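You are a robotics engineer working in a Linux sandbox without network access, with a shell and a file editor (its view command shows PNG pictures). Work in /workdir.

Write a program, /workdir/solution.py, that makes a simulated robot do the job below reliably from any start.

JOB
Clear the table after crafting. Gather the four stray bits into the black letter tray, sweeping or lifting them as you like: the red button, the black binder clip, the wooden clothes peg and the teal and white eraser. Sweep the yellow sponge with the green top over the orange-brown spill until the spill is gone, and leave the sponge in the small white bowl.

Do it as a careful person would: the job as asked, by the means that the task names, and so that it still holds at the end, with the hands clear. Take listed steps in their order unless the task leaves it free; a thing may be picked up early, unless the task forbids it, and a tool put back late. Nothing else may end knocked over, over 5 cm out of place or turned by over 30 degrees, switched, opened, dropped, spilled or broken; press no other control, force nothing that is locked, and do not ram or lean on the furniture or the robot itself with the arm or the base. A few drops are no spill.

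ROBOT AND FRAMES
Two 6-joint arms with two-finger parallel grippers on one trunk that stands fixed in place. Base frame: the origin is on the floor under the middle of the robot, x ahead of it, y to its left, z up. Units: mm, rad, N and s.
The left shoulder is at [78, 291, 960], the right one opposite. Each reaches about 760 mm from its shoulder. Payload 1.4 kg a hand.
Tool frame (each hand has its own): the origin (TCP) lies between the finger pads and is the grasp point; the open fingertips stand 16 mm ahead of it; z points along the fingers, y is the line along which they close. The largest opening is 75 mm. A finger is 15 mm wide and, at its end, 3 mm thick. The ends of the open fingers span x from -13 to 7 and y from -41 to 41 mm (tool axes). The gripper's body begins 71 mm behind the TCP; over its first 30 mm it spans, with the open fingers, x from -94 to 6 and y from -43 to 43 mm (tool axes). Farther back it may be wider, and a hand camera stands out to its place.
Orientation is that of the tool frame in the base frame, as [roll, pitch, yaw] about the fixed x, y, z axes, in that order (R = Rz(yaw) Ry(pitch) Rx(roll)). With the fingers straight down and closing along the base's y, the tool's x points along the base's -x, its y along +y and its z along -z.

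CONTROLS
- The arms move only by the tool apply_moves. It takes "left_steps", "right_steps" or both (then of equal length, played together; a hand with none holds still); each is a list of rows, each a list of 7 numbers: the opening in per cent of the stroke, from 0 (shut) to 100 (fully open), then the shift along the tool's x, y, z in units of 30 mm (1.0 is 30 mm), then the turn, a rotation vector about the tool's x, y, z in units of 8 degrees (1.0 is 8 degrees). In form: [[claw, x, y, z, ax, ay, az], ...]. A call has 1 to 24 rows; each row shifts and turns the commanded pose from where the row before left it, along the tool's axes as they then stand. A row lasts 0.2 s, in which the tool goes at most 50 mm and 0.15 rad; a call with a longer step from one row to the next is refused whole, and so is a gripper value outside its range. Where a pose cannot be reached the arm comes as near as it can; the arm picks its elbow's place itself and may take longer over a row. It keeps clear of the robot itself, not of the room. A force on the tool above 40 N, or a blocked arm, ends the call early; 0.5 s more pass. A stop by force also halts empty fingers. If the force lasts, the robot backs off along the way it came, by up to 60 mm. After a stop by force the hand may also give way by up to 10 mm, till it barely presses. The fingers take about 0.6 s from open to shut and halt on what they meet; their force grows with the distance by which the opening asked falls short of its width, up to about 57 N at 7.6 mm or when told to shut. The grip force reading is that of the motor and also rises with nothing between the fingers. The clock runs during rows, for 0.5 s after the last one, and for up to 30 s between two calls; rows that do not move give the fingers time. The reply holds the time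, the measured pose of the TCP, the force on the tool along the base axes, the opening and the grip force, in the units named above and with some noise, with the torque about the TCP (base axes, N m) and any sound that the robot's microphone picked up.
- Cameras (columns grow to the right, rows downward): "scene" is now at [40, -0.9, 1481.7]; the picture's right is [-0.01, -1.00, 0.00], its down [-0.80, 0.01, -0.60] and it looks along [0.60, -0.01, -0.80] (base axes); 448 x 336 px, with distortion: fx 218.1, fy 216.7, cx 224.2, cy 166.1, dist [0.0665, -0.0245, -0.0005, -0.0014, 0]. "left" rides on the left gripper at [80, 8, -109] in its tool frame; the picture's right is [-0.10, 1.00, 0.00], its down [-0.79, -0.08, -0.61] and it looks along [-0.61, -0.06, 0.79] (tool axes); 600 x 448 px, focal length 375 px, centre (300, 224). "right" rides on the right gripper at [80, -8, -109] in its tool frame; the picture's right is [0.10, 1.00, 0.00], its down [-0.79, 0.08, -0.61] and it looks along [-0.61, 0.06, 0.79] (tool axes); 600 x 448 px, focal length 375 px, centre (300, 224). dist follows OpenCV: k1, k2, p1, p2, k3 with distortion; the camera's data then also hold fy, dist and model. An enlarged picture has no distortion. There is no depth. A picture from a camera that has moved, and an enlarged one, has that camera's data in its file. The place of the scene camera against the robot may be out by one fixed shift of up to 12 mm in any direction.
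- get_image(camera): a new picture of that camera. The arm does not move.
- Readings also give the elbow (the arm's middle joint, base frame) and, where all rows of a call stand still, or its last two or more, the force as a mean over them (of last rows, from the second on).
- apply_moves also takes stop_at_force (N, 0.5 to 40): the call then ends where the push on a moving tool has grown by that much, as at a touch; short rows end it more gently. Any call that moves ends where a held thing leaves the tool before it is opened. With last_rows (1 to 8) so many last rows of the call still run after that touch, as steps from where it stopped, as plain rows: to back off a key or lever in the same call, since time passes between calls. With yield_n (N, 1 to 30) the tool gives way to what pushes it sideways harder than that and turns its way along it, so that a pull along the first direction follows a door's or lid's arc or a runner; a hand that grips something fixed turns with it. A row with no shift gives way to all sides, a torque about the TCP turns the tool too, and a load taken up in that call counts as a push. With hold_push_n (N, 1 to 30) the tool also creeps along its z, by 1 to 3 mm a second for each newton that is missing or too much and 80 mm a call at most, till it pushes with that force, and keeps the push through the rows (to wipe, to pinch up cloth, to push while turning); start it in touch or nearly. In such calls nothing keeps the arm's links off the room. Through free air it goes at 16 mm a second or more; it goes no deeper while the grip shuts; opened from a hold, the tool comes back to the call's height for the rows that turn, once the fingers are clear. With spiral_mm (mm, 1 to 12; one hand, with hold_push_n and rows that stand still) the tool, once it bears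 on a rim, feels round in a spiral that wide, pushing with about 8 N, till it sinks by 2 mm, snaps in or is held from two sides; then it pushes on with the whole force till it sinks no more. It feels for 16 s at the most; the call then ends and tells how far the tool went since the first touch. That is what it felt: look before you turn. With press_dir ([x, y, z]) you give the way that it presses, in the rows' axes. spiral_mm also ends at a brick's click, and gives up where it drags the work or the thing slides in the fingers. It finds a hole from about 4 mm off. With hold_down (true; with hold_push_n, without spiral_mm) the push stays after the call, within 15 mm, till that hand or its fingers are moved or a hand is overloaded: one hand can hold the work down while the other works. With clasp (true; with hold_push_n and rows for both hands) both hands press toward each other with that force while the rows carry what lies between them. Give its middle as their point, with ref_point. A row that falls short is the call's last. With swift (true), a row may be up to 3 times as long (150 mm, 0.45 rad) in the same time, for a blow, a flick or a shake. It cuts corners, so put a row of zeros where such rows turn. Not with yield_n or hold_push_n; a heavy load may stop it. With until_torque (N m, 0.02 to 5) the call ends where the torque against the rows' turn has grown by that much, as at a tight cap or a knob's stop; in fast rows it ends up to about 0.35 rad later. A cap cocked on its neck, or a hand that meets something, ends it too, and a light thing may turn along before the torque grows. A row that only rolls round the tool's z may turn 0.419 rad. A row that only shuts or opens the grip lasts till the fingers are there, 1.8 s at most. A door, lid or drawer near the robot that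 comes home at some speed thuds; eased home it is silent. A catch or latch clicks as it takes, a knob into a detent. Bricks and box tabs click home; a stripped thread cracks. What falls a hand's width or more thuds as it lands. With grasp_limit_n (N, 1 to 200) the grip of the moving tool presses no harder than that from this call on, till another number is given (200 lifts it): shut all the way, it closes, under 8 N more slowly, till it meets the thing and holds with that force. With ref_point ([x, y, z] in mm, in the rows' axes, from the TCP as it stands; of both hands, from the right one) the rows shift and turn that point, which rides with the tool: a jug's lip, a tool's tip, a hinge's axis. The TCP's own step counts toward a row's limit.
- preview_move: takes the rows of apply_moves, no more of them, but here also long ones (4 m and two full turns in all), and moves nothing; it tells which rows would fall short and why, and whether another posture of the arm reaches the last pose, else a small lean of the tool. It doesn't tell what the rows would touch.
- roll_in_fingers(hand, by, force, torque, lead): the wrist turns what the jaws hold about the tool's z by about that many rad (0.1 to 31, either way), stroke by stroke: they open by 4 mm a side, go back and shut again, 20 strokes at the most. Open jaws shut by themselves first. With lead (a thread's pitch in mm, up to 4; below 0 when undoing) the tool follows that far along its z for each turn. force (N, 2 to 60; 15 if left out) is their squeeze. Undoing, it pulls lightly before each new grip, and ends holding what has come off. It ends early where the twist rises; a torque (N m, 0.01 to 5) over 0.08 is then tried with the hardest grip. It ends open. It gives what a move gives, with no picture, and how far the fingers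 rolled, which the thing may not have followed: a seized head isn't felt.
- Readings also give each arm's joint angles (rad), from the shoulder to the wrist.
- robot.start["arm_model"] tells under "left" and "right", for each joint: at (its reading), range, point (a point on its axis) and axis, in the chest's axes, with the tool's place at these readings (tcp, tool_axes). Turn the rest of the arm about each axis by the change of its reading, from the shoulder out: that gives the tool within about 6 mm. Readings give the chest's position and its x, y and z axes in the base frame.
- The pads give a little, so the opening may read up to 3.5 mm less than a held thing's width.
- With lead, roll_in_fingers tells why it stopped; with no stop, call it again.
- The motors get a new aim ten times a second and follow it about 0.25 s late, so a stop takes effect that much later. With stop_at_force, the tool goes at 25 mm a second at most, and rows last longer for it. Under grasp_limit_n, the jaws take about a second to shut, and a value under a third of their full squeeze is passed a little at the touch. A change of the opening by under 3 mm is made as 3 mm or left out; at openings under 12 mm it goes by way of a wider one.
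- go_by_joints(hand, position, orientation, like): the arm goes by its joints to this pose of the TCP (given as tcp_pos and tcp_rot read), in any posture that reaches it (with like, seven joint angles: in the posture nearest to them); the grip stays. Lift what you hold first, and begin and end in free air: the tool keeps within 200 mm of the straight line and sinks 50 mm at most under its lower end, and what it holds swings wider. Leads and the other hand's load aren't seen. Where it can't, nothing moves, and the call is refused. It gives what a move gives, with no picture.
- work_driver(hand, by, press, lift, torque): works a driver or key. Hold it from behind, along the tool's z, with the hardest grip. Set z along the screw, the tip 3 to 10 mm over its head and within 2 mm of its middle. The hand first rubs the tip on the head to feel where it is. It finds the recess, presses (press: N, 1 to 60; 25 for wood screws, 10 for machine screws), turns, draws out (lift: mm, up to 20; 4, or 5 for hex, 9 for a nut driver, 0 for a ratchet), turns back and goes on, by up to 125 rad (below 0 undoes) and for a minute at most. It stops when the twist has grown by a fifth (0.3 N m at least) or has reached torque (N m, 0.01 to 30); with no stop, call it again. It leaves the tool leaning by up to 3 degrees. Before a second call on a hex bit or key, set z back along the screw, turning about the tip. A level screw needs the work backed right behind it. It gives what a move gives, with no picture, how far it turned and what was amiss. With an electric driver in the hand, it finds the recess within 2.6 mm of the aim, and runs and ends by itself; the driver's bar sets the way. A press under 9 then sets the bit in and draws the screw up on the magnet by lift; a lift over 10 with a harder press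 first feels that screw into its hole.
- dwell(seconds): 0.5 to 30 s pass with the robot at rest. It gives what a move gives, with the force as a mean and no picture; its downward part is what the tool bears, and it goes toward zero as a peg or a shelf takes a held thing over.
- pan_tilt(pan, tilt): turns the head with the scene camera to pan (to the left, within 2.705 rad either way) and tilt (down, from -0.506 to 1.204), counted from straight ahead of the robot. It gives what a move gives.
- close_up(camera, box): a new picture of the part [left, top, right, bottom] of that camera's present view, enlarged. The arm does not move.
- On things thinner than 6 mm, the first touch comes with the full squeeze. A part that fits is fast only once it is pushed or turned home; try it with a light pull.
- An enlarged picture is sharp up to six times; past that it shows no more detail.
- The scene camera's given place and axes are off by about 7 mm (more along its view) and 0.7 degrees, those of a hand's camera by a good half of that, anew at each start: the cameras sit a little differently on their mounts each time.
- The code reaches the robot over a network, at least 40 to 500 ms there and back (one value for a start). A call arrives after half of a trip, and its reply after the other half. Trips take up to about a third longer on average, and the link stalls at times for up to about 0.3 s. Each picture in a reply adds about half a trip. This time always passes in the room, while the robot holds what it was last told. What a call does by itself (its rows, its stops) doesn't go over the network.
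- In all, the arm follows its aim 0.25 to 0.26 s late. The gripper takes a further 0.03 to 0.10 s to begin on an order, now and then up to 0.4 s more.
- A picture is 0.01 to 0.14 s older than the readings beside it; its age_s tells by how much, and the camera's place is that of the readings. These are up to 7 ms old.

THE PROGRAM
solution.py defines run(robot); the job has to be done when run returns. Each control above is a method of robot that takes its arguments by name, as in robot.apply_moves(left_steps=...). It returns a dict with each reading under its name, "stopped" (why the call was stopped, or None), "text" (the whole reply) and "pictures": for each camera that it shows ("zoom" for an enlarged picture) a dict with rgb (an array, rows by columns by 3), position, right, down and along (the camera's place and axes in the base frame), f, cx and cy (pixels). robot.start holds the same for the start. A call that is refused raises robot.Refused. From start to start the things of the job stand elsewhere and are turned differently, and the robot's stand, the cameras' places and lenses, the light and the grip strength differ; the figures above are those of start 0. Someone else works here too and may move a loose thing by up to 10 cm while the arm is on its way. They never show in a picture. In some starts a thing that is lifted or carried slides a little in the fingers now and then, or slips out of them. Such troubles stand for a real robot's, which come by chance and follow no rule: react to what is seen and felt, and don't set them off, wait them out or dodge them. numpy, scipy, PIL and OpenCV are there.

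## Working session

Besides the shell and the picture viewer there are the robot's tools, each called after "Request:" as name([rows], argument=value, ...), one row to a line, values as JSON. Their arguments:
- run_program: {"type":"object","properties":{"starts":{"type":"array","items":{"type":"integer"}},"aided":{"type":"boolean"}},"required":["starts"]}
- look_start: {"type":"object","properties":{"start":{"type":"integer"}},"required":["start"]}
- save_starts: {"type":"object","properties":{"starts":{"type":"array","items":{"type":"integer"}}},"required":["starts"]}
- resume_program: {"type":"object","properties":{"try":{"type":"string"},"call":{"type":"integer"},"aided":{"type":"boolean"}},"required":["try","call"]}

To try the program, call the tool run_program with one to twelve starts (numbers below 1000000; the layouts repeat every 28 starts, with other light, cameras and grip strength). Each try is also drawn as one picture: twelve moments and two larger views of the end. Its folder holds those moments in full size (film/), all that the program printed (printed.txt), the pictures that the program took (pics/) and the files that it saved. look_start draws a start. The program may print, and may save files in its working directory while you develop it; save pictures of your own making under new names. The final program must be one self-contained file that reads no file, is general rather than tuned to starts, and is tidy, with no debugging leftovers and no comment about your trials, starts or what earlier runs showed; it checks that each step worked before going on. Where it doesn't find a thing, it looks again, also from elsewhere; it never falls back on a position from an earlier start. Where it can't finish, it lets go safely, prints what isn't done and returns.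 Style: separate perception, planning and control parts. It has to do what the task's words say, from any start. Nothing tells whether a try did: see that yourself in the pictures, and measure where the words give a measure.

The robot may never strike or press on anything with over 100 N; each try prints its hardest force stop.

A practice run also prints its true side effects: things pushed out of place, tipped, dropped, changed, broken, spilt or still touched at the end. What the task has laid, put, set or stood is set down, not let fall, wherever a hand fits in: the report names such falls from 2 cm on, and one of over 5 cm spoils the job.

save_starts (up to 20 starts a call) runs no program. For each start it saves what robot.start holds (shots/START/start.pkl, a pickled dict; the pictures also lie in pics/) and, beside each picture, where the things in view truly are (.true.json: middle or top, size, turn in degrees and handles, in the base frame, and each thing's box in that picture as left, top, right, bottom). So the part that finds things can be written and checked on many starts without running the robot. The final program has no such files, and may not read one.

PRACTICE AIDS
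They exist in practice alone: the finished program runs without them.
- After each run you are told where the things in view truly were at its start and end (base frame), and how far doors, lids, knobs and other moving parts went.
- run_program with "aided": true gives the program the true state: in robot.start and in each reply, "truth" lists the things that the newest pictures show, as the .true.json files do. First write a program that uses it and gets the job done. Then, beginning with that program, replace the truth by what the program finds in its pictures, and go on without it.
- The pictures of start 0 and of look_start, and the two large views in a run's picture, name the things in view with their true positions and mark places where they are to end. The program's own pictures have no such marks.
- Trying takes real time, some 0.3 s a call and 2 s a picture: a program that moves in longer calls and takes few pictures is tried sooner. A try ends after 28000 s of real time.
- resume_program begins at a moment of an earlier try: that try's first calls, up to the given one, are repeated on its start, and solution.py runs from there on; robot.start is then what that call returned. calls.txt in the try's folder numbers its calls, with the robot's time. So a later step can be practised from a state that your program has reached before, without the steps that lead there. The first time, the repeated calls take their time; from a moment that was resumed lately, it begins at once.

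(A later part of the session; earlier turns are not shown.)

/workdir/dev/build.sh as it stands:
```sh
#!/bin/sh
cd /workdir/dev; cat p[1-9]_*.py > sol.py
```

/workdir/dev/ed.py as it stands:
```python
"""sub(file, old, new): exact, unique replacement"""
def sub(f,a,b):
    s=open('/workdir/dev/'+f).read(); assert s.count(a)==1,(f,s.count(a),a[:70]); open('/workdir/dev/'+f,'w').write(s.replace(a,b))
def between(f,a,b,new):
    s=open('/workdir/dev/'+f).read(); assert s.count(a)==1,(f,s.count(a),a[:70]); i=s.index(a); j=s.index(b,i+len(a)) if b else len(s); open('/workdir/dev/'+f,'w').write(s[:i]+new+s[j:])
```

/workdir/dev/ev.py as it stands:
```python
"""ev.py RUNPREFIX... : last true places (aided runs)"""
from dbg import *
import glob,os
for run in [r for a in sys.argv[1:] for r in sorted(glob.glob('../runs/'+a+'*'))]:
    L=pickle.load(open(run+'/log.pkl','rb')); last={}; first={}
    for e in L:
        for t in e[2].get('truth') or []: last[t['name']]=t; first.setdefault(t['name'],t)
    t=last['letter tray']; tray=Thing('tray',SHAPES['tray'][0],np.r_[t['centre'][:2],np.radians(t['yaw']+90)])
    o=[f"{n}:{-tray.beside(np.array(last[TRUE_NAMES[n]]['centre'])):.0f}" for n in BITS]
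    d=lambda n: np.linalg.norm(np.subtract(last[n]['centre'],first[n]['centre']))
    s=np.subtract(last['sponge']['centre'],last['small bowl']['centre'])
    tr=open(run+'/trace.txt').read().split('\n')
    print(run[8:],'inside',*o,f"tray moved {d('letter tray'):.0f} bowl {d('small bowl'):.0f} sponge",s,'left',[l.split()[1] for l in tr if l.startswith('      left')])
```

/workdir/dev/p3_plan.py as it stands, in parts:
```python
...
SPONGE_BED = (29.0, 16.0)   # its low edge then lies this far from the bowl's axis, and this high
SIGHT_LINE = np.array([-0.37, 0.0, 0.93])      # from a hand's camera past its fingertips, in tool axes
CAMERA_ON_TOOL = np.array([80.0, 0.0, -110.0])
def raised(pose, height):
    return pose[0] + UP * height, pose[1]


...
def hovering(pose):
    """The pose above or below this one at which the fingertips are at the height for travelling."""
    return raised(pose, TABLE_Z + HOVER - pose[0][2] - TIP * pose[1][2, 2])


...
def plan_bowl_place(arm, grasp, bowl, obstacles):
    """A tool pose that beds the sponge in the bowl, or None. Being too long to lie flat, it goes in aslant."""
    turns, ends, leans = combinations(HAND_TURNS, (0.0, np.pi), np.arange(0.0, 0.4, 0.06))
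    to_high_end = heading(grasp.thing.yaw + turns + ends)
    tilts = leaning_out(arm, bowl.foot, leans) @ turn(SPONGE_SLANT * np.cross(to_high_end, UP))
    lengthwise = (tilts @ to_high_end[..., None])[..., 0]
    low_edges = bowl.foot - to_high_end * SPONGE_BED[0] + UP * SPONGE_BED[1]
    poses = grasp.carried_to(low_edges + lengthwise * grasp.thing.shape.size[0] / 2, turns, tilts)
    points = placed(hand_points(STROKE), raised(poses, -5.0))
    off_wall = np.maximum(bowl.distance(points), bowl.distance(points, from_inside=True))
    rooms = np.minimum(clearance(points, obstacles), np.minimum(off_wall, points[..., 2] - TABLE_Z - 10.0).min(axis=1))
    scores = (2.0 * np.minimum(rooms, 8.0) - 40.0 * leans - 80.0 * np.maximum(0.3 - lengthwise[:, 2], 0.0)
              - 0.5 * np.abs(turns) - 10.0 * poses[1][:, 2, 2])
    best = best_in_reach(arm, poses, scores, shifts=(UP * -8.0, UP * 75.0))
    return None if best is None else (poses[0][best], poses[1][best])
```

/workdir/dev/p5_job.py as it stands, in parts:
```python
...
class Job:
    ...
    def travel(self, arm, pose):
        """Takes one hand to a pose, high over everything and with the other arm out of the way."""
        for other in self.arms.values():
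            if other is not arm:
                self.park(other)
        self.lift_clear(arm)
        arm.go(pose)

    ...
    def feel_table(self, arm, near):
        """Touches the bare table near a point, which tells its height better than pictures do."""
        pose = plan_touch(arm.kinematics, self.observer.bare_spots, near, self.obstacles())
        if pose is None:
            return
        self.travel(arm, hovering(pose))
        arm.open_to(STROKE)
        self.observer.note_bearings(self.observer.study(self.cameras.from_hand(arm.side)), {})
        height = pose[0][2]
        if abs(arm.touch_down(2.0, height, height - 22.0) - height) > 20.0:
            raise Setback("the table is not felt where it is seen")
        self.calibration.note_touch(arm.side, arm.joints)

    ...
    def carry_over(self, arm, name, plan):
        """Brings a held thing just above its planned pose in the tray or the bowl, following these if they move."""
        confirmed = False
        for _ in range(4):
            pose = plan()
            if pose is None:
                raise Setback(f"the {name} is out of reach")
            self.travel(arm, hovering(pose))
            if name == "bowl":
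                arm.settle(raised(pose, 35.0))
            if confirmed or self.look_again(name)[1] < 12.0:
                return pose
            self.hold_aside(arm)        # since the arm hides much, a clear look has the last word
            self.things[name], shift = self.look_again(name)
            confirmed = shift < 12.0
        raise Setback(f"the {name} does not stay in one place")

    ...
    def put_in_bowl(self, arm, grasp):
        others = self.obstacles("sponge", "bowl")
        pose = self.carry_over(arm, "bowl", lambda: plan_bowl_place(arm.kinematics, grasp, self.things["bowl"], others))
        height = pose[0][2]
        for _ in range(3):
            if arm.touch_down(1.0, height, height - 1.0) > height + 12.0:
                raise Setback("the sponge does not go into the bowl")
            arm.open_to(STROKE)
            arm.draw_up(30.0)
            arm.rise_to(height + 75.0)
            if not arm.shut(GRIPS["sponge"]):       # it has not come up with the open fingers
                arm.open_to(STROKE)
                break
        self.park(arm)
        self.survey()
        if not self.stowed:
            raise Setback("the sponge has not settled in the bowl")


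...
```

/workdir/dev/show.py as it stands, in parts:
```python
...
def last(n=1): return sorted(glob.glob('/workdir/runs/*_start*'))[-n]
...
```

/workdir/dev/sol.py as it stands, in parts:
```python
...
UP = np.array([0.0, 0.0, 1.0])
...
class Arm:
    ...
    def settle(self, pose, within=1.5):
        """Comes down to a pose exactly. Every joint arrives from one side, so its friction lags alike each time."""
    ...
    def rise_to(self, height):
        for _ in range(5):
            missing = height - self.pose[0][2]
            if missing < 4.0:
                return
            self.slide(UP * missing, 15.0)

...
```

```bash
cd /workdir/dev; python - <<'E'
from ed import *
sub('p5_job.py','''            self.travel(arm, hovering(pose))
            if name == "bowl":
                arm.settle(raised(pose, 35.0))
''','''            if name == "bowl":
                self.travel(arm, raised(pose, OVER_BOWL))
                arm.settle(raised(pose, OVER_BOWL / 2))
            else:
                self.travel(arm, hovering(pose))
''')
sub('p5_job.py','arm.rise_to(height + 75.0)','arm.rise_to(height + OVER_BOWL)')
sub('p3_plan.py','shifts=(UP * -8.0, UP * 75.0))','shifts=(UP * -8.0, UP * OVER_BOWL))')
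sub('p3_plan.py','''SIGHT_LINE = ''','''OVER_BOWL = 75.0            # lifted by this much from there, the fingers clear the sponge's high end
SIGHT_LINE = ''')
E
sh build.sh; cat > t_jump.py <<'E'
"""jumps of things that no hand is holding"""
import pickle,sys,glob,numpy as np
for run in [r for a in sys.argv[1:] for r in sorted(glob.glob('../runs/'+a+'*'))]:
    L=pickle.load(open(run+'/log.pkl','rb')); last={}; out=[]
    for i,e in enumerate(L):
        r=e[2]
        if 'clock' in r: rd=r
        for t in r.get('truth') or []:
            n=t['name']; c=np.array(t['centre'])
            if 'jaw' in n or 'glue' in n: continue
            if n in last and np.linalg.norm((c-last[n])[:2])>30 and abs(c[2]-last[n][2])<1.5 and c[2]<800:
                d=min(np.linalg.norm(np.array(rd[s+'_tcp_pos'])-last[n]) for s in('left','right'))
                out.append(f"[{i} t{rd['clock']:.0f} {n} by {np.linalg.norm(c-last[n]):.0f} d{d:.0f}]")
            last[n]=c
    if out: print(run[8:],*out)
E
python t_jump.py 025 027 032 036
```

```text
025_start1 [166 t275 eraser by 52 d36] [229 t372 sponge by 47 d49] [241 t389 sponge by 51 d52] [254 t407 sponge by 48 d49] [268 t426 sponge by 48 d49] [280 t444 sponge by 49 d50] [292 t461 sponge by 49 d50]
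025_start11 [257 t415 sponge by 99 d104] [269 t435 sponge by 102 d106] [282 t455 sponge by 101 d104] [295 t476 sponge by 101 d105] [307 t496 sponge by 102 d106] [319 t516 sponge by 101 d105]
025_start13 [78 t135 button by 83 d31] [98 t167 button by 38 d17] [256 t419 sponge by 61 d63] [268 t438 sponge by 61 d62] [278 t454 sponge by 62 d63] [288 t470 sponge by 63 d64] [298 t486 sponge by 60 d61] [310 t504 sponge by 60 d61]
025_start3 [140 t258 eraser by 61 d38] [236 t422 sponge by 103 d106] [248 t443 sponge by 104 d107] [251 t448 sponge by 108 d107] [260 t465 sponge by 104 d107] [272 t485 sponge by 105 d108] [284 t506 sponge by 104 d107] [296 t526 sponge by 104 d107] [299 t531 sponge by 110 d110]
025_start4 [222 t384 sponge by 99 d100] [234 t404 sponge by 101 d102] [245 t422 sponge by 101 d101] [258 t444 sponge by 102 d102] [270 t464 sponge by 101 d101] [283 t485 sponge by 101 d102]
025_start5 [222 t443 sponge by 104 d107] [236 t469 sponge by 104 d106] [248 t493 sponge by 103 d105] [260 t517 sponge by 104 d106] [273 t543 sponge by 103 d106] [286 t569 sponge by 103 d106]
025_start6 [238 t406 sponge by 98 d105] [249 t425 sponge by 100 d107] [260 t443 sponge by 100 d107] [273 t463 sponge by 98 d105] [285 t483 sponge by 99 d106] [297 t502 sponge by 100 d107]
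025_start8 [232 t390 sponge by 56 d58] [245 t410 sponge by 58 d59] [257 t428 sponge by 57 d58] [271 t448 sponge by 57 d58] [284 t468 sponge by 57 d58] [297 t487 sponge by 57 d58]
027_start10 [215 t379 sponge by 100 d101] [227 t398 sponge by 102 d103] [238 t417 sponge by 101 d102] [250 t437 sponge by 101 d102] [261 t455 sponge by 101 d102] [271 t473 sponge by 101 d102]
027_start12 [223 t477 sponge by 73 d74] [235 t500 sponge by 72 d73] [247 t525 sponge by 74 d75] [259 t549 sponge by 71 d73] [271 t573 sponge by 71 d73] [283 t597 sponge by 71 d73]
027_start18 [226 t390 sponge by 100 d104] [238 t410 sponge by 102 d105] [250 t430 sponge by 102 d105] [263 t451 sponge by 102 d105] [275 t471 sponge by 103 d106] [288 t492 sponge by 102 d105]
027_start19 [218 t402 sponge by 103 d105] [230 t423 sponge by 104 d106] [244 t447 sponge by 104 d107] [257 t470 sponge by 104 d105] [269 t492 sponge by 105 d106] [282 t514 sponge by 104 d106]
027_start20 [229 t398 sponge by 102 d103] [241 t418 sponge by 104 d104] [255 t440 sponge by 104 d105] [273 t470 sponge by 103 d104] [285 t489 sponge by 103 d104]
027_start23 [173 t306 eraser by 63 d38] [231 t397 sponge by 103 d105] [242 t415 sponge by 103 d105] [253 t434 sponge by 104 d106] [265 t453 sponge by 103 d105] [277 t472 sponge by 103 d105] [288 t490 sponge by 104 d106]
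027_start24 [48 t92 small bowl by 35 d104] [49 t96 small bowl by 33 d287] [265 t471 sponge by 66 d70] [278 t491 sponge by 66 d70] [291 t512 sponge by 65 d70] [304 t532 sponge by 66 d71] [316 t552 sponge by 67 d72] [328 t572 sponge by 66 d71]
027_start25 [74 t156 letter tray by 53 d210]
027_start26 [159 t270 binder clip by 71 d49] [228 t382 sponge by 82 d85] [242 t403 sponge by 84 d86] [256 t425 sponge by 85 d87] [276 t455 sponge by 83 d86] [289 t476 sponge by 84 d87]
027_start27 [139 t244 clothes peg by 55 d39] [235 t397 sponge by 101 d108] [246 t416 sponge by 103 d109] [257 t434 sponge by 103 d109] [269 t454 sponge by 102 d109] [282 t475 sponge by 103 d109] [294 t494 sponge by 102 d109]
027_start7 [217 t356 sponge by 106 d108] [229 t375 sponge by 106 d107] [241 t394 sponge by 105 d106] [253 t414 sponge by 106 d107] [265 t433 sponge by 106 d106] [276 t452 sponge by 106 d107]
027_start9 [230 t386 sponge by 104 d107] [243 t406 sponge by 102 d106] [255 t426 sponge by 103 d106] [267 t446 sponge by 104 d107] [284 t474 sponge by 105 d108]
032_start0 [241 t434 sponge by 103 d111] [253 t456 sponge by 102 d110] [266 t478 sponge by 102 d110] [280 t501 sponge by 103 d111] [293 t523 sponge by 103 d111] [306 t546 sponge by 103 d111]
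032_start14 [227 t375 sponge by 103 d107] [239 t395 sponge by 104 d108] [250 t413 sponge by 104 d108] [262 t433 sponge by 104 d107] [274 t453 sponge by 104 d107] [285 t471 sponge by 105 d109]
032_start15 [238 t426 sponge by 73 d77] [250 t445 sponge by 72 d76] [263 t465 sponge by 71 d75] [275 t484 sponge by 71 d75] [287 t504 sponge by 71 d75] [299 t523 sponge by 71 d75]
032_start16 [218 t453 sponge by 67 d71] [231 t477 sponge by 70 d74] [250 t513 sponge by 70 d73] [262 t536 sponge by 70 d74] [275 t560 sponge by 71 d76]
032_start17 [226 t459 sponge by 54 d56] [237 t478 sponge by 54 d56] [240 t483 sponge by 61 d62] [247 t496 sponge by 54 d56] [258 t515 sponge by 55 d57] [271 t537 sponge by 53 d55] [274 t542 sponge by 62 d64] [282 t557 sponge by 54 d56]
032_start2 [221 t356 sponge by 104 d107] [234 t375 sponge by 104 d107] [247 t395 sponge by 103 d107] [259 t415 sponge by 104 d108] [271 t433 sponge by 104 d107] [283 t452 sponge by 104 d107]
032_start21 [221 t374 sponge by 84 d87] [234 t394 sponge by 87 d89] [247 t415 sponge by 87 d89] [260 t436 sponge by 84 d88] [273 t457 sponge by 85 d88] [286 t478 sponge by 85 d88]
032_start22 [141 t236 clothes peg by 97 d35] [238 t380 sponge by 60 d65] [250 t397 sponge by 60 d64] [262 t415 sponge by 60 d64] [274 t433 sponge by 61 d66] [286 t451 sponge by 60 d64] [299 t470 sponge by 59 d63]
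032_start25 [222 t434 sponge by 107 d110] [233 t455 sponge by 107 d110] [244 t476 sponge by 107 d110] [257 t500 sponge by 107 d109] [270 t523 sponge by 106 d109] [283 t547 sponge by 104 d107]
032_start26 [227 t377 sponge by 84 d87] [241 t399 sponge by 83 d85] [255 t420 sponge by 82 d85] [270 t443 sponge by 83 d86] [290 t474 sponge by 84 d86]
036_start29 [229 t384 sponge by 49 d50] [242 t403 sponge by 47 d48] [255 t422 sponge by 47 d47] [269 t441 sponge by 48 d48] [281 t459 sponge by 48 d48] [294 t479 sponge by 46 d47]
036_start31 [238 t388 sponge by 104 d107] [251 t408 sponge by 105 d108] [262 t426 sponge by 107 d109] [274 t446 sponge by 106 d109] [286 t465 sponge by 106 d108] [300 t487 sponge by 106 d109]
036_start32 [228 t432 sponge by 103 d104] [240 t452 sponge by 103 d104] [250 t469 sponge by 104 d104] [253 t474 sponge by 120 d124] [260 t487 sponge by 104 d105] [273 t509 sponge by 102 d103] [283 t527 sponge by 103 d104]
036_start33 [224 t391 sponge by 102 d104] [238 t415 sponge by 102 d104] [251 t437 sponge by 102 d104] [264 t458 sponge by 102 d104] [277 t480 sponge by 102 d104] [291 t502 sponge by 101 d104]
036_start34 [221 t422 sponge by 101 d108] [233 t444 sponge by 102 d108] [244 t464 sponge by 102 d109] [257 t487 sponge by 100 d107] [268 t507 sponge by 101 d107] [281 t530 sponge by 102 d108]
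036_start35 [76 t134 binder clip by 83 d40] [261 t446 sponge by 108 d110] [273 t466 sponge by 109 d111] [285 t486 sponge by 107 d110] [297 t505 sponge by 109 d111] [309 t524 sponge by 108 d109] [319 t542 sponge by 108 d111]
036_start36 [166 t280 eraser by 62 d34] [228 t373 sponge by 74 d78] [241 t393 sponge by 74 d78] [254 t413 sponge by 73 d77] [267 t433 sponge by 72 d76] [281 t453 sponge by 73 d77] [294 t473 sponge by 73 d77]
036_start37 [217 t374 sponge by 106 d107] [229 t394 sponge by 107 d108] [240 t413 sponge by 108 d109] [252 t433 sponge by 108 d108] [263 t452 sponge by 108 d109] [274 t471 sponge by 108 d109]
036_start38 [217 t394 sponge by 101 d102] [229 t413 sponge by 103 d104] [240 t432 sponge by 102 d103] [252 t452 sponge by 102 d103] [263 t472 sponge by 103 d104] [275 t491 sponge by 101 d102]
036_start39 [230 t402 sponge by 103 d106] [242 t423 sponge by 102 d105] [255 t444 sponge by 103 d106] [268 t466 sponge by 103 d106] [280 t487 sponge by 103 d106] [294 t511 sponge by 101 d105]
036_start43 [14 t28 letter tray by 58 d192] [204 t353 button by 36 d162] [204 t353 letter tray by 38 d83] [204 t353 eraser by 35 d177] [212 t364 binder clip by 42 d609] [212 t364 clothes peg by 43 d646] [239 t408 sponge by 58 d62] [252 t427 sponge by 59 d62] [264 t445 sponge by 58 d62] [276 t464 sponge by 60 d63] [289 t483 sponge by 58 d62] [302 t502 sponge by 57 d61]
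036_start47 [174 t325 eraser by 90 d38] [247 t452 sponge by 102 d108] [258 t472 sponge by 102 d107] [270 t493 sponge by 104 d108] [283 t515 sponge by 101 d106] [295 t536 sponge by 103 d107] [307 t556 sponge by 104 d108]
```

Request:
run_program(starts=[41,55,53,40,46,48,51,52,54,44,45,49], aided=true)

```text
start 41: the program ran to its end; ended at 585 s after 322 calls; force stops 0; side effects: none; picture: runs/037_start41/film.png
truly, at the start (base frame, mm): button middle [536.0, 201.0, 762.0], turned 133.0 degrees; letter tray middle [542.0, 3.0, 792.0], turned 102.0 degrees; binder clip middle [476.0, 233.0, 772.0], turned -140.0 degrees; clothes peg middle [606.0, 333.0, 765.0], turned -15.0 degrees; eraser middle [460.0, 304.0, 766.0], turned -131.0 degrees; sponge middle [532.0, -455.0, 776.0]; small bowl middle [649.0, -230.0, 783.0], turned -94.0 degrees; binder clip jaw middle [478.0, 221.0, 772.0], turned to -0.0 degrees (shut 0.0, open 40.0)
truly, at the end (base frame, mm): letter tray middle [542.0, 2.0, 792.0], turned 103.0 degrees; clothes peg middle [535.0, -23.0, 769.0], turned -29.0 degrees; eraser middle [457.0, -41.0, 770.0], turned 168.0 degrees; sponge middle [659.0, -233.0, 809.0]; small bowl middle [649.0, -230.0, 783.0], turned -94.0 degrees
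truly, parts that move: binder clip jaw turns from 0 (shut) to 40 (open) degrees: -0 at the start, -0 to 16.1 on the way, -0 at the end; clothes peg jaw turns from 0 (shut) to 22 (open) degrees: -0 at the start, -0 to -0 on the way, -0 at the end; glue gun switch slides from 0 (shut) to 8 (open) mm: 0 at the start, 0 to 0 on the way, 0 at the end; glue gun trigger slides from 0 (shut) to 12 (open) mm: -0 at the start, -0 to -0 on the way, -0 at the end; loaded glue stick slides from 0 (shut) to 50 (open) mm: 0 at the start, 0 to 0 on the way, 0 at the end

start 55: the program ran to its end; ended at 532 s after 320 calls; force stops 0; side effects: none; picture: runs/037_start55/film.png
truly, at the start (base frame, mm): button middle [543.0, 139.0, 762.0], turned -136.0 degrees; letter tray middle [501.0, -34.0, 792.0], turned -86.0 degrees; binder clip middle [480.0, 233.0, 772.0], turned 175.0 degrees; clothes peg middle [554.0, 196.0, 765.0], turned -154.0 degrees; eraser middle [394.0, 187.0, 766.0], turned 85.0 degrees; sponge middle [569.0, -313.0, 776.0]; small bowl middle [532.0, -503.0, 783.0], turned 82.0 degrees; binder clip jaw middle [473.0, 223.0, 772.0], turned to -0.0 degrees (shut 0.0, open 40.0)
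truly, at the end (base frame, mm): letter tray middle [501.0, -34.0, 792.0], turned -86.0 degrees; binder clip middle [412.0, -34.0, 776.0], turned -158.0 degrees; eraser middle [414.0, 18.0, 770.0], turned 87.0 degrees; sponge middle [538.0, -509.0, 809.0]; small bowl middle [532.0, -503.0, 783.0], turned 82.0 degrees
truly, parts that move: binder clip jaw turns from 0 (shut) to 40 (open) degrees: -0 at the start, -0 to 14.4 on the way, -0 at the end; clothes peg jaw turns from 0 (shut) to 22 (open) degrees: -0 at the start, -0 to -0 on the way, -0 at the end; glue gun switch slides from 0 (shut) to 8 (open) mm: 0 at the start, 0 to 0 on the way, 0 at the end; loaded glue stick slides from 0 (shut) to 50 (open) mm: 0 at the start, 0 to 0 on the way, 0 at the end; glue gun trigger slides from 0 (shut) to 12 (open) mm: -0 at the start, -0 to -0 on the way, -0 at the end
[100] Setback: it has slipped from the fingers.

start 53: the program ran to its end; ended at 575 s after 320 calls; force stops 0; side effects: none; picture: runs/037_start53/film.png
truly, at the start (base frame, mm): button middle [390.0, 193.0, 762.0], turned 138.0 degrees; letter tray middle [495.0, 10.0, 792.0], turned 77.0 degrees; binder clip middle [437.0, 252.0, 772.0], turned -38.0 degrees; eraser middle [370.0, 292.0, 766.0], turned -92.0 degrees; sponge middle [423.0, -356.0, 776.0]; small bowl middle [591.0, -398.0, 783.0], turned 91.0 degrees; binder clip jaw middle [448.0, 257.0, 772.0], turned to -0.0 degrees (shut 0.0, open 40.0)
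truly, at the end (base frame, mm): letter tray middle [495.0, 10.0, 792.0], turned 77.0 degrees; clothes peg middle [515.0, 62.0, 769.0], turned -7.0 degrees; eraser middle [399.0, 9.0, 770.0], turned -18.0 degrees; sponge middle [599.0, -393.0, 809.0]; small bowl middle [591.0, -398.0, 783.0], turned 91.0 degrees
truly, parts that move: binder clip jaw turns from 0 (shut) to 40 (open) degrees: -0 at the start, -0 to 9.8 on the way, -0 at the end; clothes peg jaw turns from 0 (shut) to 22 (open) degrees: -0 at the start, -0 to -0 on the way, -0 at the end; glue gun switch slides from 0 (shut) to 8 (open) mm: 0 at the start, 0 to 0 on the way, 0 at the end; loaded glue stick slides from 0 (shut) to 50 (open) mm: 0 at the start, 0 to 0 on the way, 0 at the end; glue gun trigger slides from 0 (shut) to 12 (open) mm: -0 at the start, -0 to -0 on the way, -0 at the end

start 40: the program ran to its end; ended at 608 s after 331 calls; force stops 0; side effects: none; picture: runs/037_start40/film.png
truly, at the start (base frame, mm): button middle [384.0, 258.0, 762.0], turned -129.0 degrees; letter tray middle [490.0, 50.0, 792.0], turned -90.0 degrees; binder clip middle [495.0, 290.0, 772.0], turned 30.0 degrees; clothes peg middle [503.0, 232.0, 765.0], turned 150.0 degrees; eraser middle [481.0, 349.0, 766.0], turned 89.0 degrees; sponge middle [479.0, -386.0, 776.0]; small bowl middle [560.0, -270.0, 783.0], turned -90.0 degrees; clothes peg jaw middle [495.0, 227.0, 765.0], turned to -0.0 degrees (shut 0.0, open 22.0); binder clip jaw middle [495.0, 302.0, 772.0], turned to -0.0 degrees (shut 0.0, open 40.0)
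truly, at the end (base frame, mm): button middle [397.0, 89.0, 766.0], turned 142.0 degrees; letter tray middle [490.0, 50.0, 792.0], turned -90.0 degrees; eraser middle [421.0, 28.0, 770.0], turned 179.0 degrees; sponge middle [566.0, -274.0, 809.0]; small bowl middle [560.0, -270.0, 783.0], turned -90.0 degrees
truly, parts that move: clothes peg jaw turns from 0 (shut) to 22 (open) degrees: -0 at the start, -0 to -0 on the way, -0 at the end; binder clip jaw turns from 0 (shut) to 40 (open) degrees: -0 at the start, -0 to 13.7 on the way, -0 at the end; glue gun switch slides from 0 (shut) to 8 (open) mm: 0 at the start, 0 to 0 on the way, 0 at the end; loaded glue stick slides from 0 (shut) to 50 (open) mm: 0 at the start, 0 to 0 on the way, 0 at the end; glue gun trigger slides from 0 (shut) to 12 (open) mm: -0 at the start, -0 to -0 on the way, -0 at the end
[80] Setback: the button is not where it was seen.

start 46: the program ran to its end; ended at 540 s after 326 calls; force stops 0; side effects: none; picture: runs/037_start46/film.png
truly, at the start (base frame, mm): button middle [315.0, 241.0, 762.0], turned -107.0 degrees; letter tray middle [440.0, 50.0, 792.0], turned -90.0 degrees; binder clip middle [494.0, 204.0, 772.0], turned -16.0 degrees; clothes peg middle [525.0, 271.0, 765.0], turned 48.0 degrees; eraser middle [372.0, 289.0, 766.0], turned -47.0 degrees; sponge middle [328.0, -346.0, 776.0]; small bowl middle [495.0, -385.0, 783.0], turned -169.0 degrees; binder clip jaw middle [502.0, 212.0, 772.0], turned to -0.0 degrees (shut 0.0, open 40.0); clothes peg jaw middle [522.0, 280.0, 765.0], turned to -0.0 degrees (shut 0.0, open 22.0)
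truly, at the end (base frame, mm): letter tray middle [440.0, 50.0, 792.0], turned -90.0 degrees; clothes peg middle [400.0, 5.0, 769.0], turned 62.0 degrees; eraser middle [374.0, 89.0, 770.0], turned -47.0 degrees; sponge middle [501.0, -391.0, 809.0]; small bowl middle [495.0, -385.0, 783.0], turned -169.0 degrees
truly, parts that move: binder clip jaw turns from 0 (shut) to 40 (open) degrees: -0 at the start, -0 to 10 on the way, -0 at the end; clothes peg jaw turns from 0 (shut) to 22 (open) degrees: -0 at the start, -0 to -0 on the way, -0 at the end; glue gun switch slides from 0 (shut) to 8 (open) mm: 0 at the start, 0 to 0 on the way, 0 at the end; loaded glue stick slides from 0 (shut) to 50 (open) mm: 0 at the start, 0 to 0 on the way, 0 at the end; glue gun trigger slides from 0 (shut) to 12 (open) mm: -0 at the start, -0 to -0 on the way, -0 at the end

start 48: the program ran to its end; ended at 616 s after 335 calls; force stops 0; side effects: none; picture: runs/037_start48/film.png
truly, at the start (base frame, mm): button middle [443.0, 306.0, 762.0], turned 60.0 degrees; letter tray middle [490.0, 0.0, 792.0], turned -90.0 degrees; binder clip middle [548.0, 267.0, 772.0], turned 86.0 degrees; clothes peg middle [489.0, 284.0, 765.0], turned 75.0 degrees; eraser middle [454.0, 149.0, 766.0], turned -24.0 degrees; sponge middle [425.0, -417.0, 776.0]; small bowl middle [561.0, -375.0, 783.0], turned 169.0 degrees; clothes peg jaw middle [482.0, 291.0, 765.0], turned to -0.0 degrees (shut 0.0, open 22.0); binder clip jaw middle [538.0, 274.0, 772.0], turned to -0.0 degrees (shut 0.0, open 40.0)
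truly, at the end (base frame, mm): letter tray middle [490.0, 0.0, 792.0], turned -90.0 degrees; clothes peg middle [455.0, -37.0, 769.0], turned 66.0 degrees; eraser middle [561.0, -9.0, 770.0], turned 4.0 degrees; sponge middle [568.0, -378.0, 809.0]; small bowl middle [561.0, -375.0, 783.0], turned 169.0 degrees
truly, parts that move: clothes peg jaw turns from 0 (shut) to 22 (open) degrees: -0 at the start, -0 to -0 on the way, -0 at the end; binder clip jaw turns from 0 (shut) to 40 (open) degrees: -0 at the start, -0 to 12.4 on the way, -0 at the end; glue gun switch slides from 0 (shut) to 8 (open) mm: 0 at the start, 0 to 0 on the way, 0 at the end; loaded glue stick slides from 0 (shut) to 50 (open) mm: 0 at the start, 0 to 0 on the way, 0 at the end; glue gun trigger slides from 0 (shut) to 12 (open) mm: -0 at the start, -0 to -0 on the way, -0 at the end
[147] Setback: it has slipped from the fingers.

start 51: the program ran to its end; ended at 543 s after 321 calls; force stops 0; side effects: none; picture: runs/037_start51/film.png
truly, at the start (base frame, mm): button middle [505.0, 273.0, 762.0], turned -130.0 degrees; letter tray middle [502.0, 61.0, 792.0], turned 80.0 degrees; binder clip middle [553.0, 242.0, 772.0], turned 74.0 degrees; clothes peg middle [418.0, 268.0, 765.0], turned -109.0 degrees; eraser middle [352.0, 284.0, 766.0], turned -92.0 degrees; sponge middle [381.0, -270.0, 776.0]; small bowl middle [506.0, -393.0, 783.0], turned 169.0 degrees; clothes peg jaw middle [424.0, 261.0, 765.0], turned to -0.0 degrees (shut 0.0, open 22.0); binder clip jaw middle [545.0, 250.0, 772.0], turned to -0.0 degrees (shut 0.0, open 40.0)
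truly, at the end (base frame, mm): button middle [487.0, 47.0, 766.0], turned -160.0 degrees; letter tray middle [502.0, 61.0, 792.0], turned 80.0 degrees; clothes peg middle [423.0, 38.0, 769.0], turned -137.0 degrees; eraser middle [417.0, 121.0, 770.0], turned 163.0 degrees; sponge middle [507.0, -385.0, 809.0]; small bowl middle [506.0, -393.0, 783.0], turned 169.0 degrees
truly, parts that move: clothes peg jaw turns from 0 (shut) to 22 (open) degrees: -0 at the start, -0 to -0 on the way, -0 at the end; binder clip jaw turns from 0 (shut) to 40 (open) degrees: -0 at the start, -0 to 15.5 on the way, -0 at the end; glue gun switch slides from 0 (shut) to 8 (open) mm: 0 at the start, 0 to 0 on the way, 0 at the end; loaded glue stick slides from 0 (shut) to 50 (open) mm: 0 at the start, 0 to 0 on the way, 0 at the end; glue gun trigger slides from 0 (shut) to 12 (open) mm: -0 at the start, -0 to -0 on the way, -0 at the end

start 52: the program ran to its end; ended at 537 s after 325 calls; force stops 0; side effects: none; picture: runs/037_start52/film.png
truly, at the start (base frame, mm): button middle [511.0, 199.0, 762.0], turned 118.0 degrees; letter tray middle [490.0, -50.0, 792.0], turned -90.0 degrees; binder clip middle [488.0, 164.0, 772.0], turned 131.0 degrees; clothes peg middle [553.0, 98.0, 765.0], turned 154.0 degrees; eraser middle [399.0, 144.0, 766.0], turned -136.0 degrees; sponge middle [396.0, -512.0, 776.0]; small bowl middle [573.0, -285.0, 783.0], turned 89.0 degrees; binder clip jaw middle [476.0, 162.0, 772.0], turned to -0.0 degrees (shut 0.0, open 40.0); clothes peg jaw middle [545.0, 92.0, 765.0], turned to -0.0 degrees (shut 0.0, open 22.0)
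truly, at the end (base frame, mm): button middle [400.0, -29.0, 766.0], turned 43.0 degrees; letter tray middle [491.0, -49.0, 792.0], turned -90.0 degrees; binder clip middle [410.0, 10.0, 776.0], turned 98.0 degrees; eraser middle [462.0, -13.0, 770.0], turned 116.0 degrees; sponge middle [584.0, -282.0, 809.0]; small bowl middle [573.0, -285.0, 783.0], turned 89.0 degrees
truly, parts that move: binder clip jaw turns from 0 (shut) to 40 (open) degrees: -0 at the start, -0 to 11.3 on the way, -0 at the end; clothes peg jaw turns from 0 (shut) to 22 (open) degrees: -0 at the start, -0 to -0 on the way, -0 at the end; glue gun switch slides from 0 (shut) to 8 (open) mm: 0 at the start, 0 to 0 on the way, 0 at the end; glue gun trigger slides from 0 (shut) to 12 (open) mm: -0 at the start, -0 to -0 on the way, -0 at the end; loaded glue stick slides from 0 (shut) to 50 (open) mm: 0 at the start, 0 to 0 on the way, 0 at the end
[105] Setback: the clip is not where it was seen.

start 54: the program ran to its end; ended at 560 s after 345 calls; force stops 0; side effects: none; picture: runs/037_start54/film.png
truly, at the start (base frame, mm): button middle [446.0, 181.0, 762.0], turned 163.0 degrees; letter tray middle [440.0, -50.0, 792.0], turned -90.0 degrees; binder clip middle [432.0, 86.0, 772.0], turned 176.0 degrees; clothes peg middle [501.0, 292.0, 765.0], turned -36.0 degrees; eraser middle [309.0, 291.0, 766.0], turned 97.0 degrees; sponge middle [326.0, -458.0, 776.0]; small bowl middle [518.0, -472.0, 783.0], turned -117.0 degrees; binder clip jaw middle [425.0, 76.0, 772.0], turned to -0.0 degrees (shut 0.0, open 40.0); clothes peg jaw middle [509.0, 297.0, 765.0], turned to -0.0 degrees (shut 0.0, open 22.0)
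truly, at the end (base frame, mm): button middle [433.0, -3.0, 766.0], turned 130.0 degrees; letter tray middle [441.0, -67.0, 792.0], turned -92.0 degrees; binder clip middle [419.0, -83.0, 776.0], turned -106.0 degrees; clothes peg middle [373.0, -22.0, 769.0], turned -53.0 degrees; eraser middle [373.0, -103.0, 770.0], turned -114.0 degrees; sponge middle [519.0, -481.0, 809.0]; small bowl middle [518.0, -472.0, 783.0], turned -117.0 degrees
truly, parts that move: binder clip jaw turns from 0 (shut) to 40 (open) degrees: -0 at the start, -0 to 13.6 on the way, -0 at the end; clothes peg jaw turns from 0 (shut) to 22 (open) degrees: -0 at the start, -0 to -0 on the way, -0 at the end; glue gun switch slides from 0 (shut) to 8 (open) mm: 0 at the start, 0 to 0 on the way, 0 at the end; loaded glue stick slides from 0 (shut) to 50 (open) mm: 0 at the start, 0 to 0 on the way, 0 at the end; glue gun trigger slides from 0 (shut) to 12 (open) mm: -0 at the start, -0 to -0 on the way, -0 at the end

start 44: the program ran to its end; ended at 734 s after 446 calls; force stops 0; side effects: none; picture: runs/037_start44/film.png
truly, at the start (base frame, mm): button middle [359.0, 156.0, 762.0], turned -7.0 degrees; letter tray middle [455.0, 2.0, 792.0], turned -100.0 degrees; binder clip middle [432.0, 254.0, 772.0], turned -108.0 degrees; clothes peg middle [489.0, 318.0, 765.0], turned 158.0 degrees; eraser middle [382.0, 400.0, 766.0], turned 50.0 degrees; sponge middle [341.0, -433.0, 776.0]; small bowl middle [523.0, -366.0, 783.0], turned -164.0 degrees; binder clip jaw middle [440.0, 245.0, 772.0], turned to -0.0 degrees (shut 0.0, open 40.0); clothes peg jaw middle [481.0, 312.0, 765.0], turned to -0.0 degrees (shut 0.0, open 22.0)
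truly, at the end (base frame, mm): button middle [397.0, 23.0, 766.0], turned -61.0 degrees; letter tray middle [449.0, -39.0, 792.0], turned -93.0 degrees; clothes peg middle [362.0, 9.0, 769.0], turned 134.0 degrees; eraser middle [458.0, 3.0, 770.0], turned -149.0 degrees; sponge middle [528.0, -359.0, 809.0]; small bowl middle [523.0, -366.0, 783.0], turned -164.0 degrees
truly, parts that move: binder clip jaw turns from 0 (shut) to 40 (open) degrees: -0 at the start, -0 to 12.6 on the way, -0 at the end; clothes peg jaw turns from 0 (shut) to 22 (open) degrees: -0 at the start, -0 to -0 on the way, -0 at the end; glue gun switch slides from 0 (shut) to 8 (open) mm: 0 at the start, 0 to 0 on the way, 0 at the end; loaded glue stick slides from 0 (shut) to 50 (open) mm: 0 at the start, 0 to 0 on the way, 0 at the end; glue gun trigger slides from 0 (shut) to 12 (open) mm: -0 at the start, -0 to -0 on the way, -0 at the end
[167] Setback: it has slipped from the fingers.
[187] Setback: it has slipped from the fingers.

start 45: the program ran to its end; ended at 633 s after 395 calls; force stops 0; side effects: none; picture: runs/037_start45/film.png
truly, at the start (base frame, mm): button middle [419.0, 187.0, 762.0], turned 11.0 degrees; letter tray middle [516.0, 38.0, 792.0], turned 84.0 degrees; binder clip middle [430.0, 297.0, 772.0], turned 170.0 degrees; clothes peg middle [567.0, 240.0, 765.0], turned 88.0 degrees; eraser middle [467.0, 347.0, 766.0], turned -174.0 degrees; sponge middle [455.0, -342.0, 776.0]; small bowl middle [580.0, -231.0, 783.0], turned -6.0 degrees; binder clip jaw middle [422.0, 288.0, 772.0], turned to -0.0 degrees (shut 0.0, open 40.0); clothes peg jaw middle [559.0, 245.0, 765.0], turned to -0.0 degrees (shut 0.0, open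 22.0)
truly, at the end (base frame, mm): button middle [481.0, 21.0, 766.0], turned 10.0 degrees; letter tray middle [515.0, 38.0, 792.0], turned 85.0 degrees; clothes peg middle [533.0, 79.0, 769.0], turned -137.0 degrees; eraser middle [420.0, 10.0, 770.0], turned -145.0 degrees; sponge middle [586.0, -225.0, 809.0]; small bowl middle [580.0, -231.0, 783.0], turned -6.0 degrees
truly, parts that move: binder clip jaw turns from 0 (shut) to 40 (open) degrees: -0 at the start, -0 to 13.5 on the way, -0 at the end; clothes peg jaw turns from 0 (shut) to 22 (open) degrees: -0 at the start, -0 to -0 on the way, -0 at the end; glue gun switch slides from 0 (shut) to 8 (open) mm: 0 at the start, 0 to 0 on the way, 0 at the end; glue gun trigger slides from 0 (shut) to 12 (open) mm: -0 at the start, -0 to -0 on the way, -0 at the end; loaded glue stick slides from 0 (shut) to 50 (open) mm: 0 at the start, 0 to 0 on the way, 0 at the end

start 49: the program ran to its end; ended at 546 s after 319 calls; force stops 0; side effects: none; picture: runs/037_start49/film.png
truly, at the start (base frame, mm): button middle [446.0, 195.0, 762.0], turned 56.0 degrees; letter tray middle [478.0, -46.0, 792.0], turned 85.0 degrees; binder clip middle [398.0, 261.0, 772.0], turned -89.0 degrees; clothes peg middle [401.0, 157.0, 765.0], turned 5.0 degrees; eraser middle [325.0, 198.0, 766.0], turned -159.0 degrees; sponge middle [392.0, -431.0, 776.0]; small bowl middle [529.0, -347.0, 783.0], turned 14.0 degrees; binder clip jaw middle [409.0, 255.0, 772.0], turned to -0.0 degrees (shut 0.0, open 40.0); clothes peg jaw middle [405.0, 165.0, 765.0], turned to -0.0 degrees (shut 0.0, open 22.0)
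truly, at the end (base frame, mm): button middle [423.0, -86.0, 766.0], turned 55.0 degrees; letter tray middle [478.0, -46.0, 792.0], turned 85.0 degrees; clothes peg middle [408.0, -3.0, 769.0], turned -71.0 degrees; eraser middle [388.0, -60.0, 770.0], turned -145.0 degrees; sponge middle [527.0, -356.0, 809.0]; small bowl middle [529.0, -347.0, 783.0], turned 14.0 degrees
truly, parts that move: binder clip jaw turns from 0 (shut) to 40 (open) degrees: -0 at the start, -0 to 10.4 on the way, -0 at the end; clothes peg jaw turns from 0 (shut) to 22 (open) degrees: -0 at the start, -0 to -0 on the way, -0 at the end; glue gun switch slides from 0 (shut) to 8 (open) mm: 0 at the start, 0 to 0 on the way, 0 at the end; glue gun trigger slides from 0 (shut) to 12 (open) mm: -0 at the start, -0 to -0 on the way, -0 at the end; loaded glue stick slides from 0 (shut) to 50 (open) mm: 0 at the start, 0 to 0 on the way, 0 at the end
```

```bash
cd /workdir/dev; ls; python3 ev.py 037 2>&1 | tail -40
```

```text
__pycache__
audit.py
build.sh
dbg.py
dump.py
ed.py
err.py
ev.py
fit1.py
fit2.py
fk.py
h_left.png
h_right.png
lag.py
m0.png
m1.png
m2.png
m2.py
mont.py
moved.py
o1.txt
o2.txt
p1_base.py
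p2_see.py
p3_plan.py
p4_move.py
p5_job.py
pics.py
plan.txt
probe_self.py
ps.pkl
s4.pkl
show.py
sol.py
stress.py
t1.py
t_bowl.py
t_cal.py
t_clip.py
t_crop.py
t_flip.py
t_g2.py
t_glint.py
t_intray.py
t_jump.py
t_over.py
t_pert.py
t_plan.py
t_plan2.py
t_r25.py
t_r7.py
t_r9.py
t_reg.py
t_rel.py
t_rem.py
t_room.py
t_see.py
t_self.py
t_self2.py
t_short.py
t_spill.py
t_tilt.py
t_tip.py
t_top.py
t_tray.py
t_tray2.py
t_tray3.py
t_up.py
t_walls.py
tab.py
tips.py
v.png
v1.png
v1.py
v2.png
v4.png
v_era.png
x_bowl.py
x_shove.py
xlib.py
037_start40 inside button:57 clip:80 peg:92 eraser:81 tray moved 0 bowl 0 sponge [ 6. -4. 26.] left ['0']
037_start41 inside button:71 clip:67 peg:87 eraser:58 tray moved 1 bowl 0 sponge [10. -3. 26.] left ['0']
037_start44 inside button:51 clip:64 peg:61 eraser:68 tray moved 41 bowl 0 sponge [ 5.  7. 26.] left ['99', '0']
037_start45 inside button:90 clip:60 peg:68 eraser:58 tray moved 1 bowl 0 sponge [ 6.  6. 26.] left ['28', '0']
037_start46 inside button:91 clip:99 peg:65 eraser:71 tray moved 0 bowl 0 sponge [ 6. -6. 26.] left ['0']
037_start48 inside button:51 clip:68 peg:73 eraser:79 tray moved 0 bowl 0 sponge [ 7. -3. 26.] left ['0']
037_start49 inside button:65 clip:71 peg:73 eraser:62 tray moved 0 bowl 0 sponge [-2. -9. 26.] left ['0']
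037_start51 inside button:94 clip:70 peg:74 eraser:56 tray moved 0 bowl 0 sponge [ 1.  8. 26.] left ['0']
037_start52 inside button:59 clip:51 peg:85 eraser:74 tray moved 1 bowl 0 sponge [11.  3. 26.] left ['0']
037_start53 inside button:92 clip:75 peg:55 eraser:57 tray moved 0 bowl 0 sponge [ 8.  5. 26.] left ['0']
037_start54 inside button:46 clip:93 peg:67 eraser:72 tray moved 17 bowl 0 sponge [ 1. -9. 26.] left ['0']
037_start55 inside button:93 clip:61 peg:71 eraser:52 tray moved 0 bowl 0 sponge [ 6. -6. 26.] left ['0']
```

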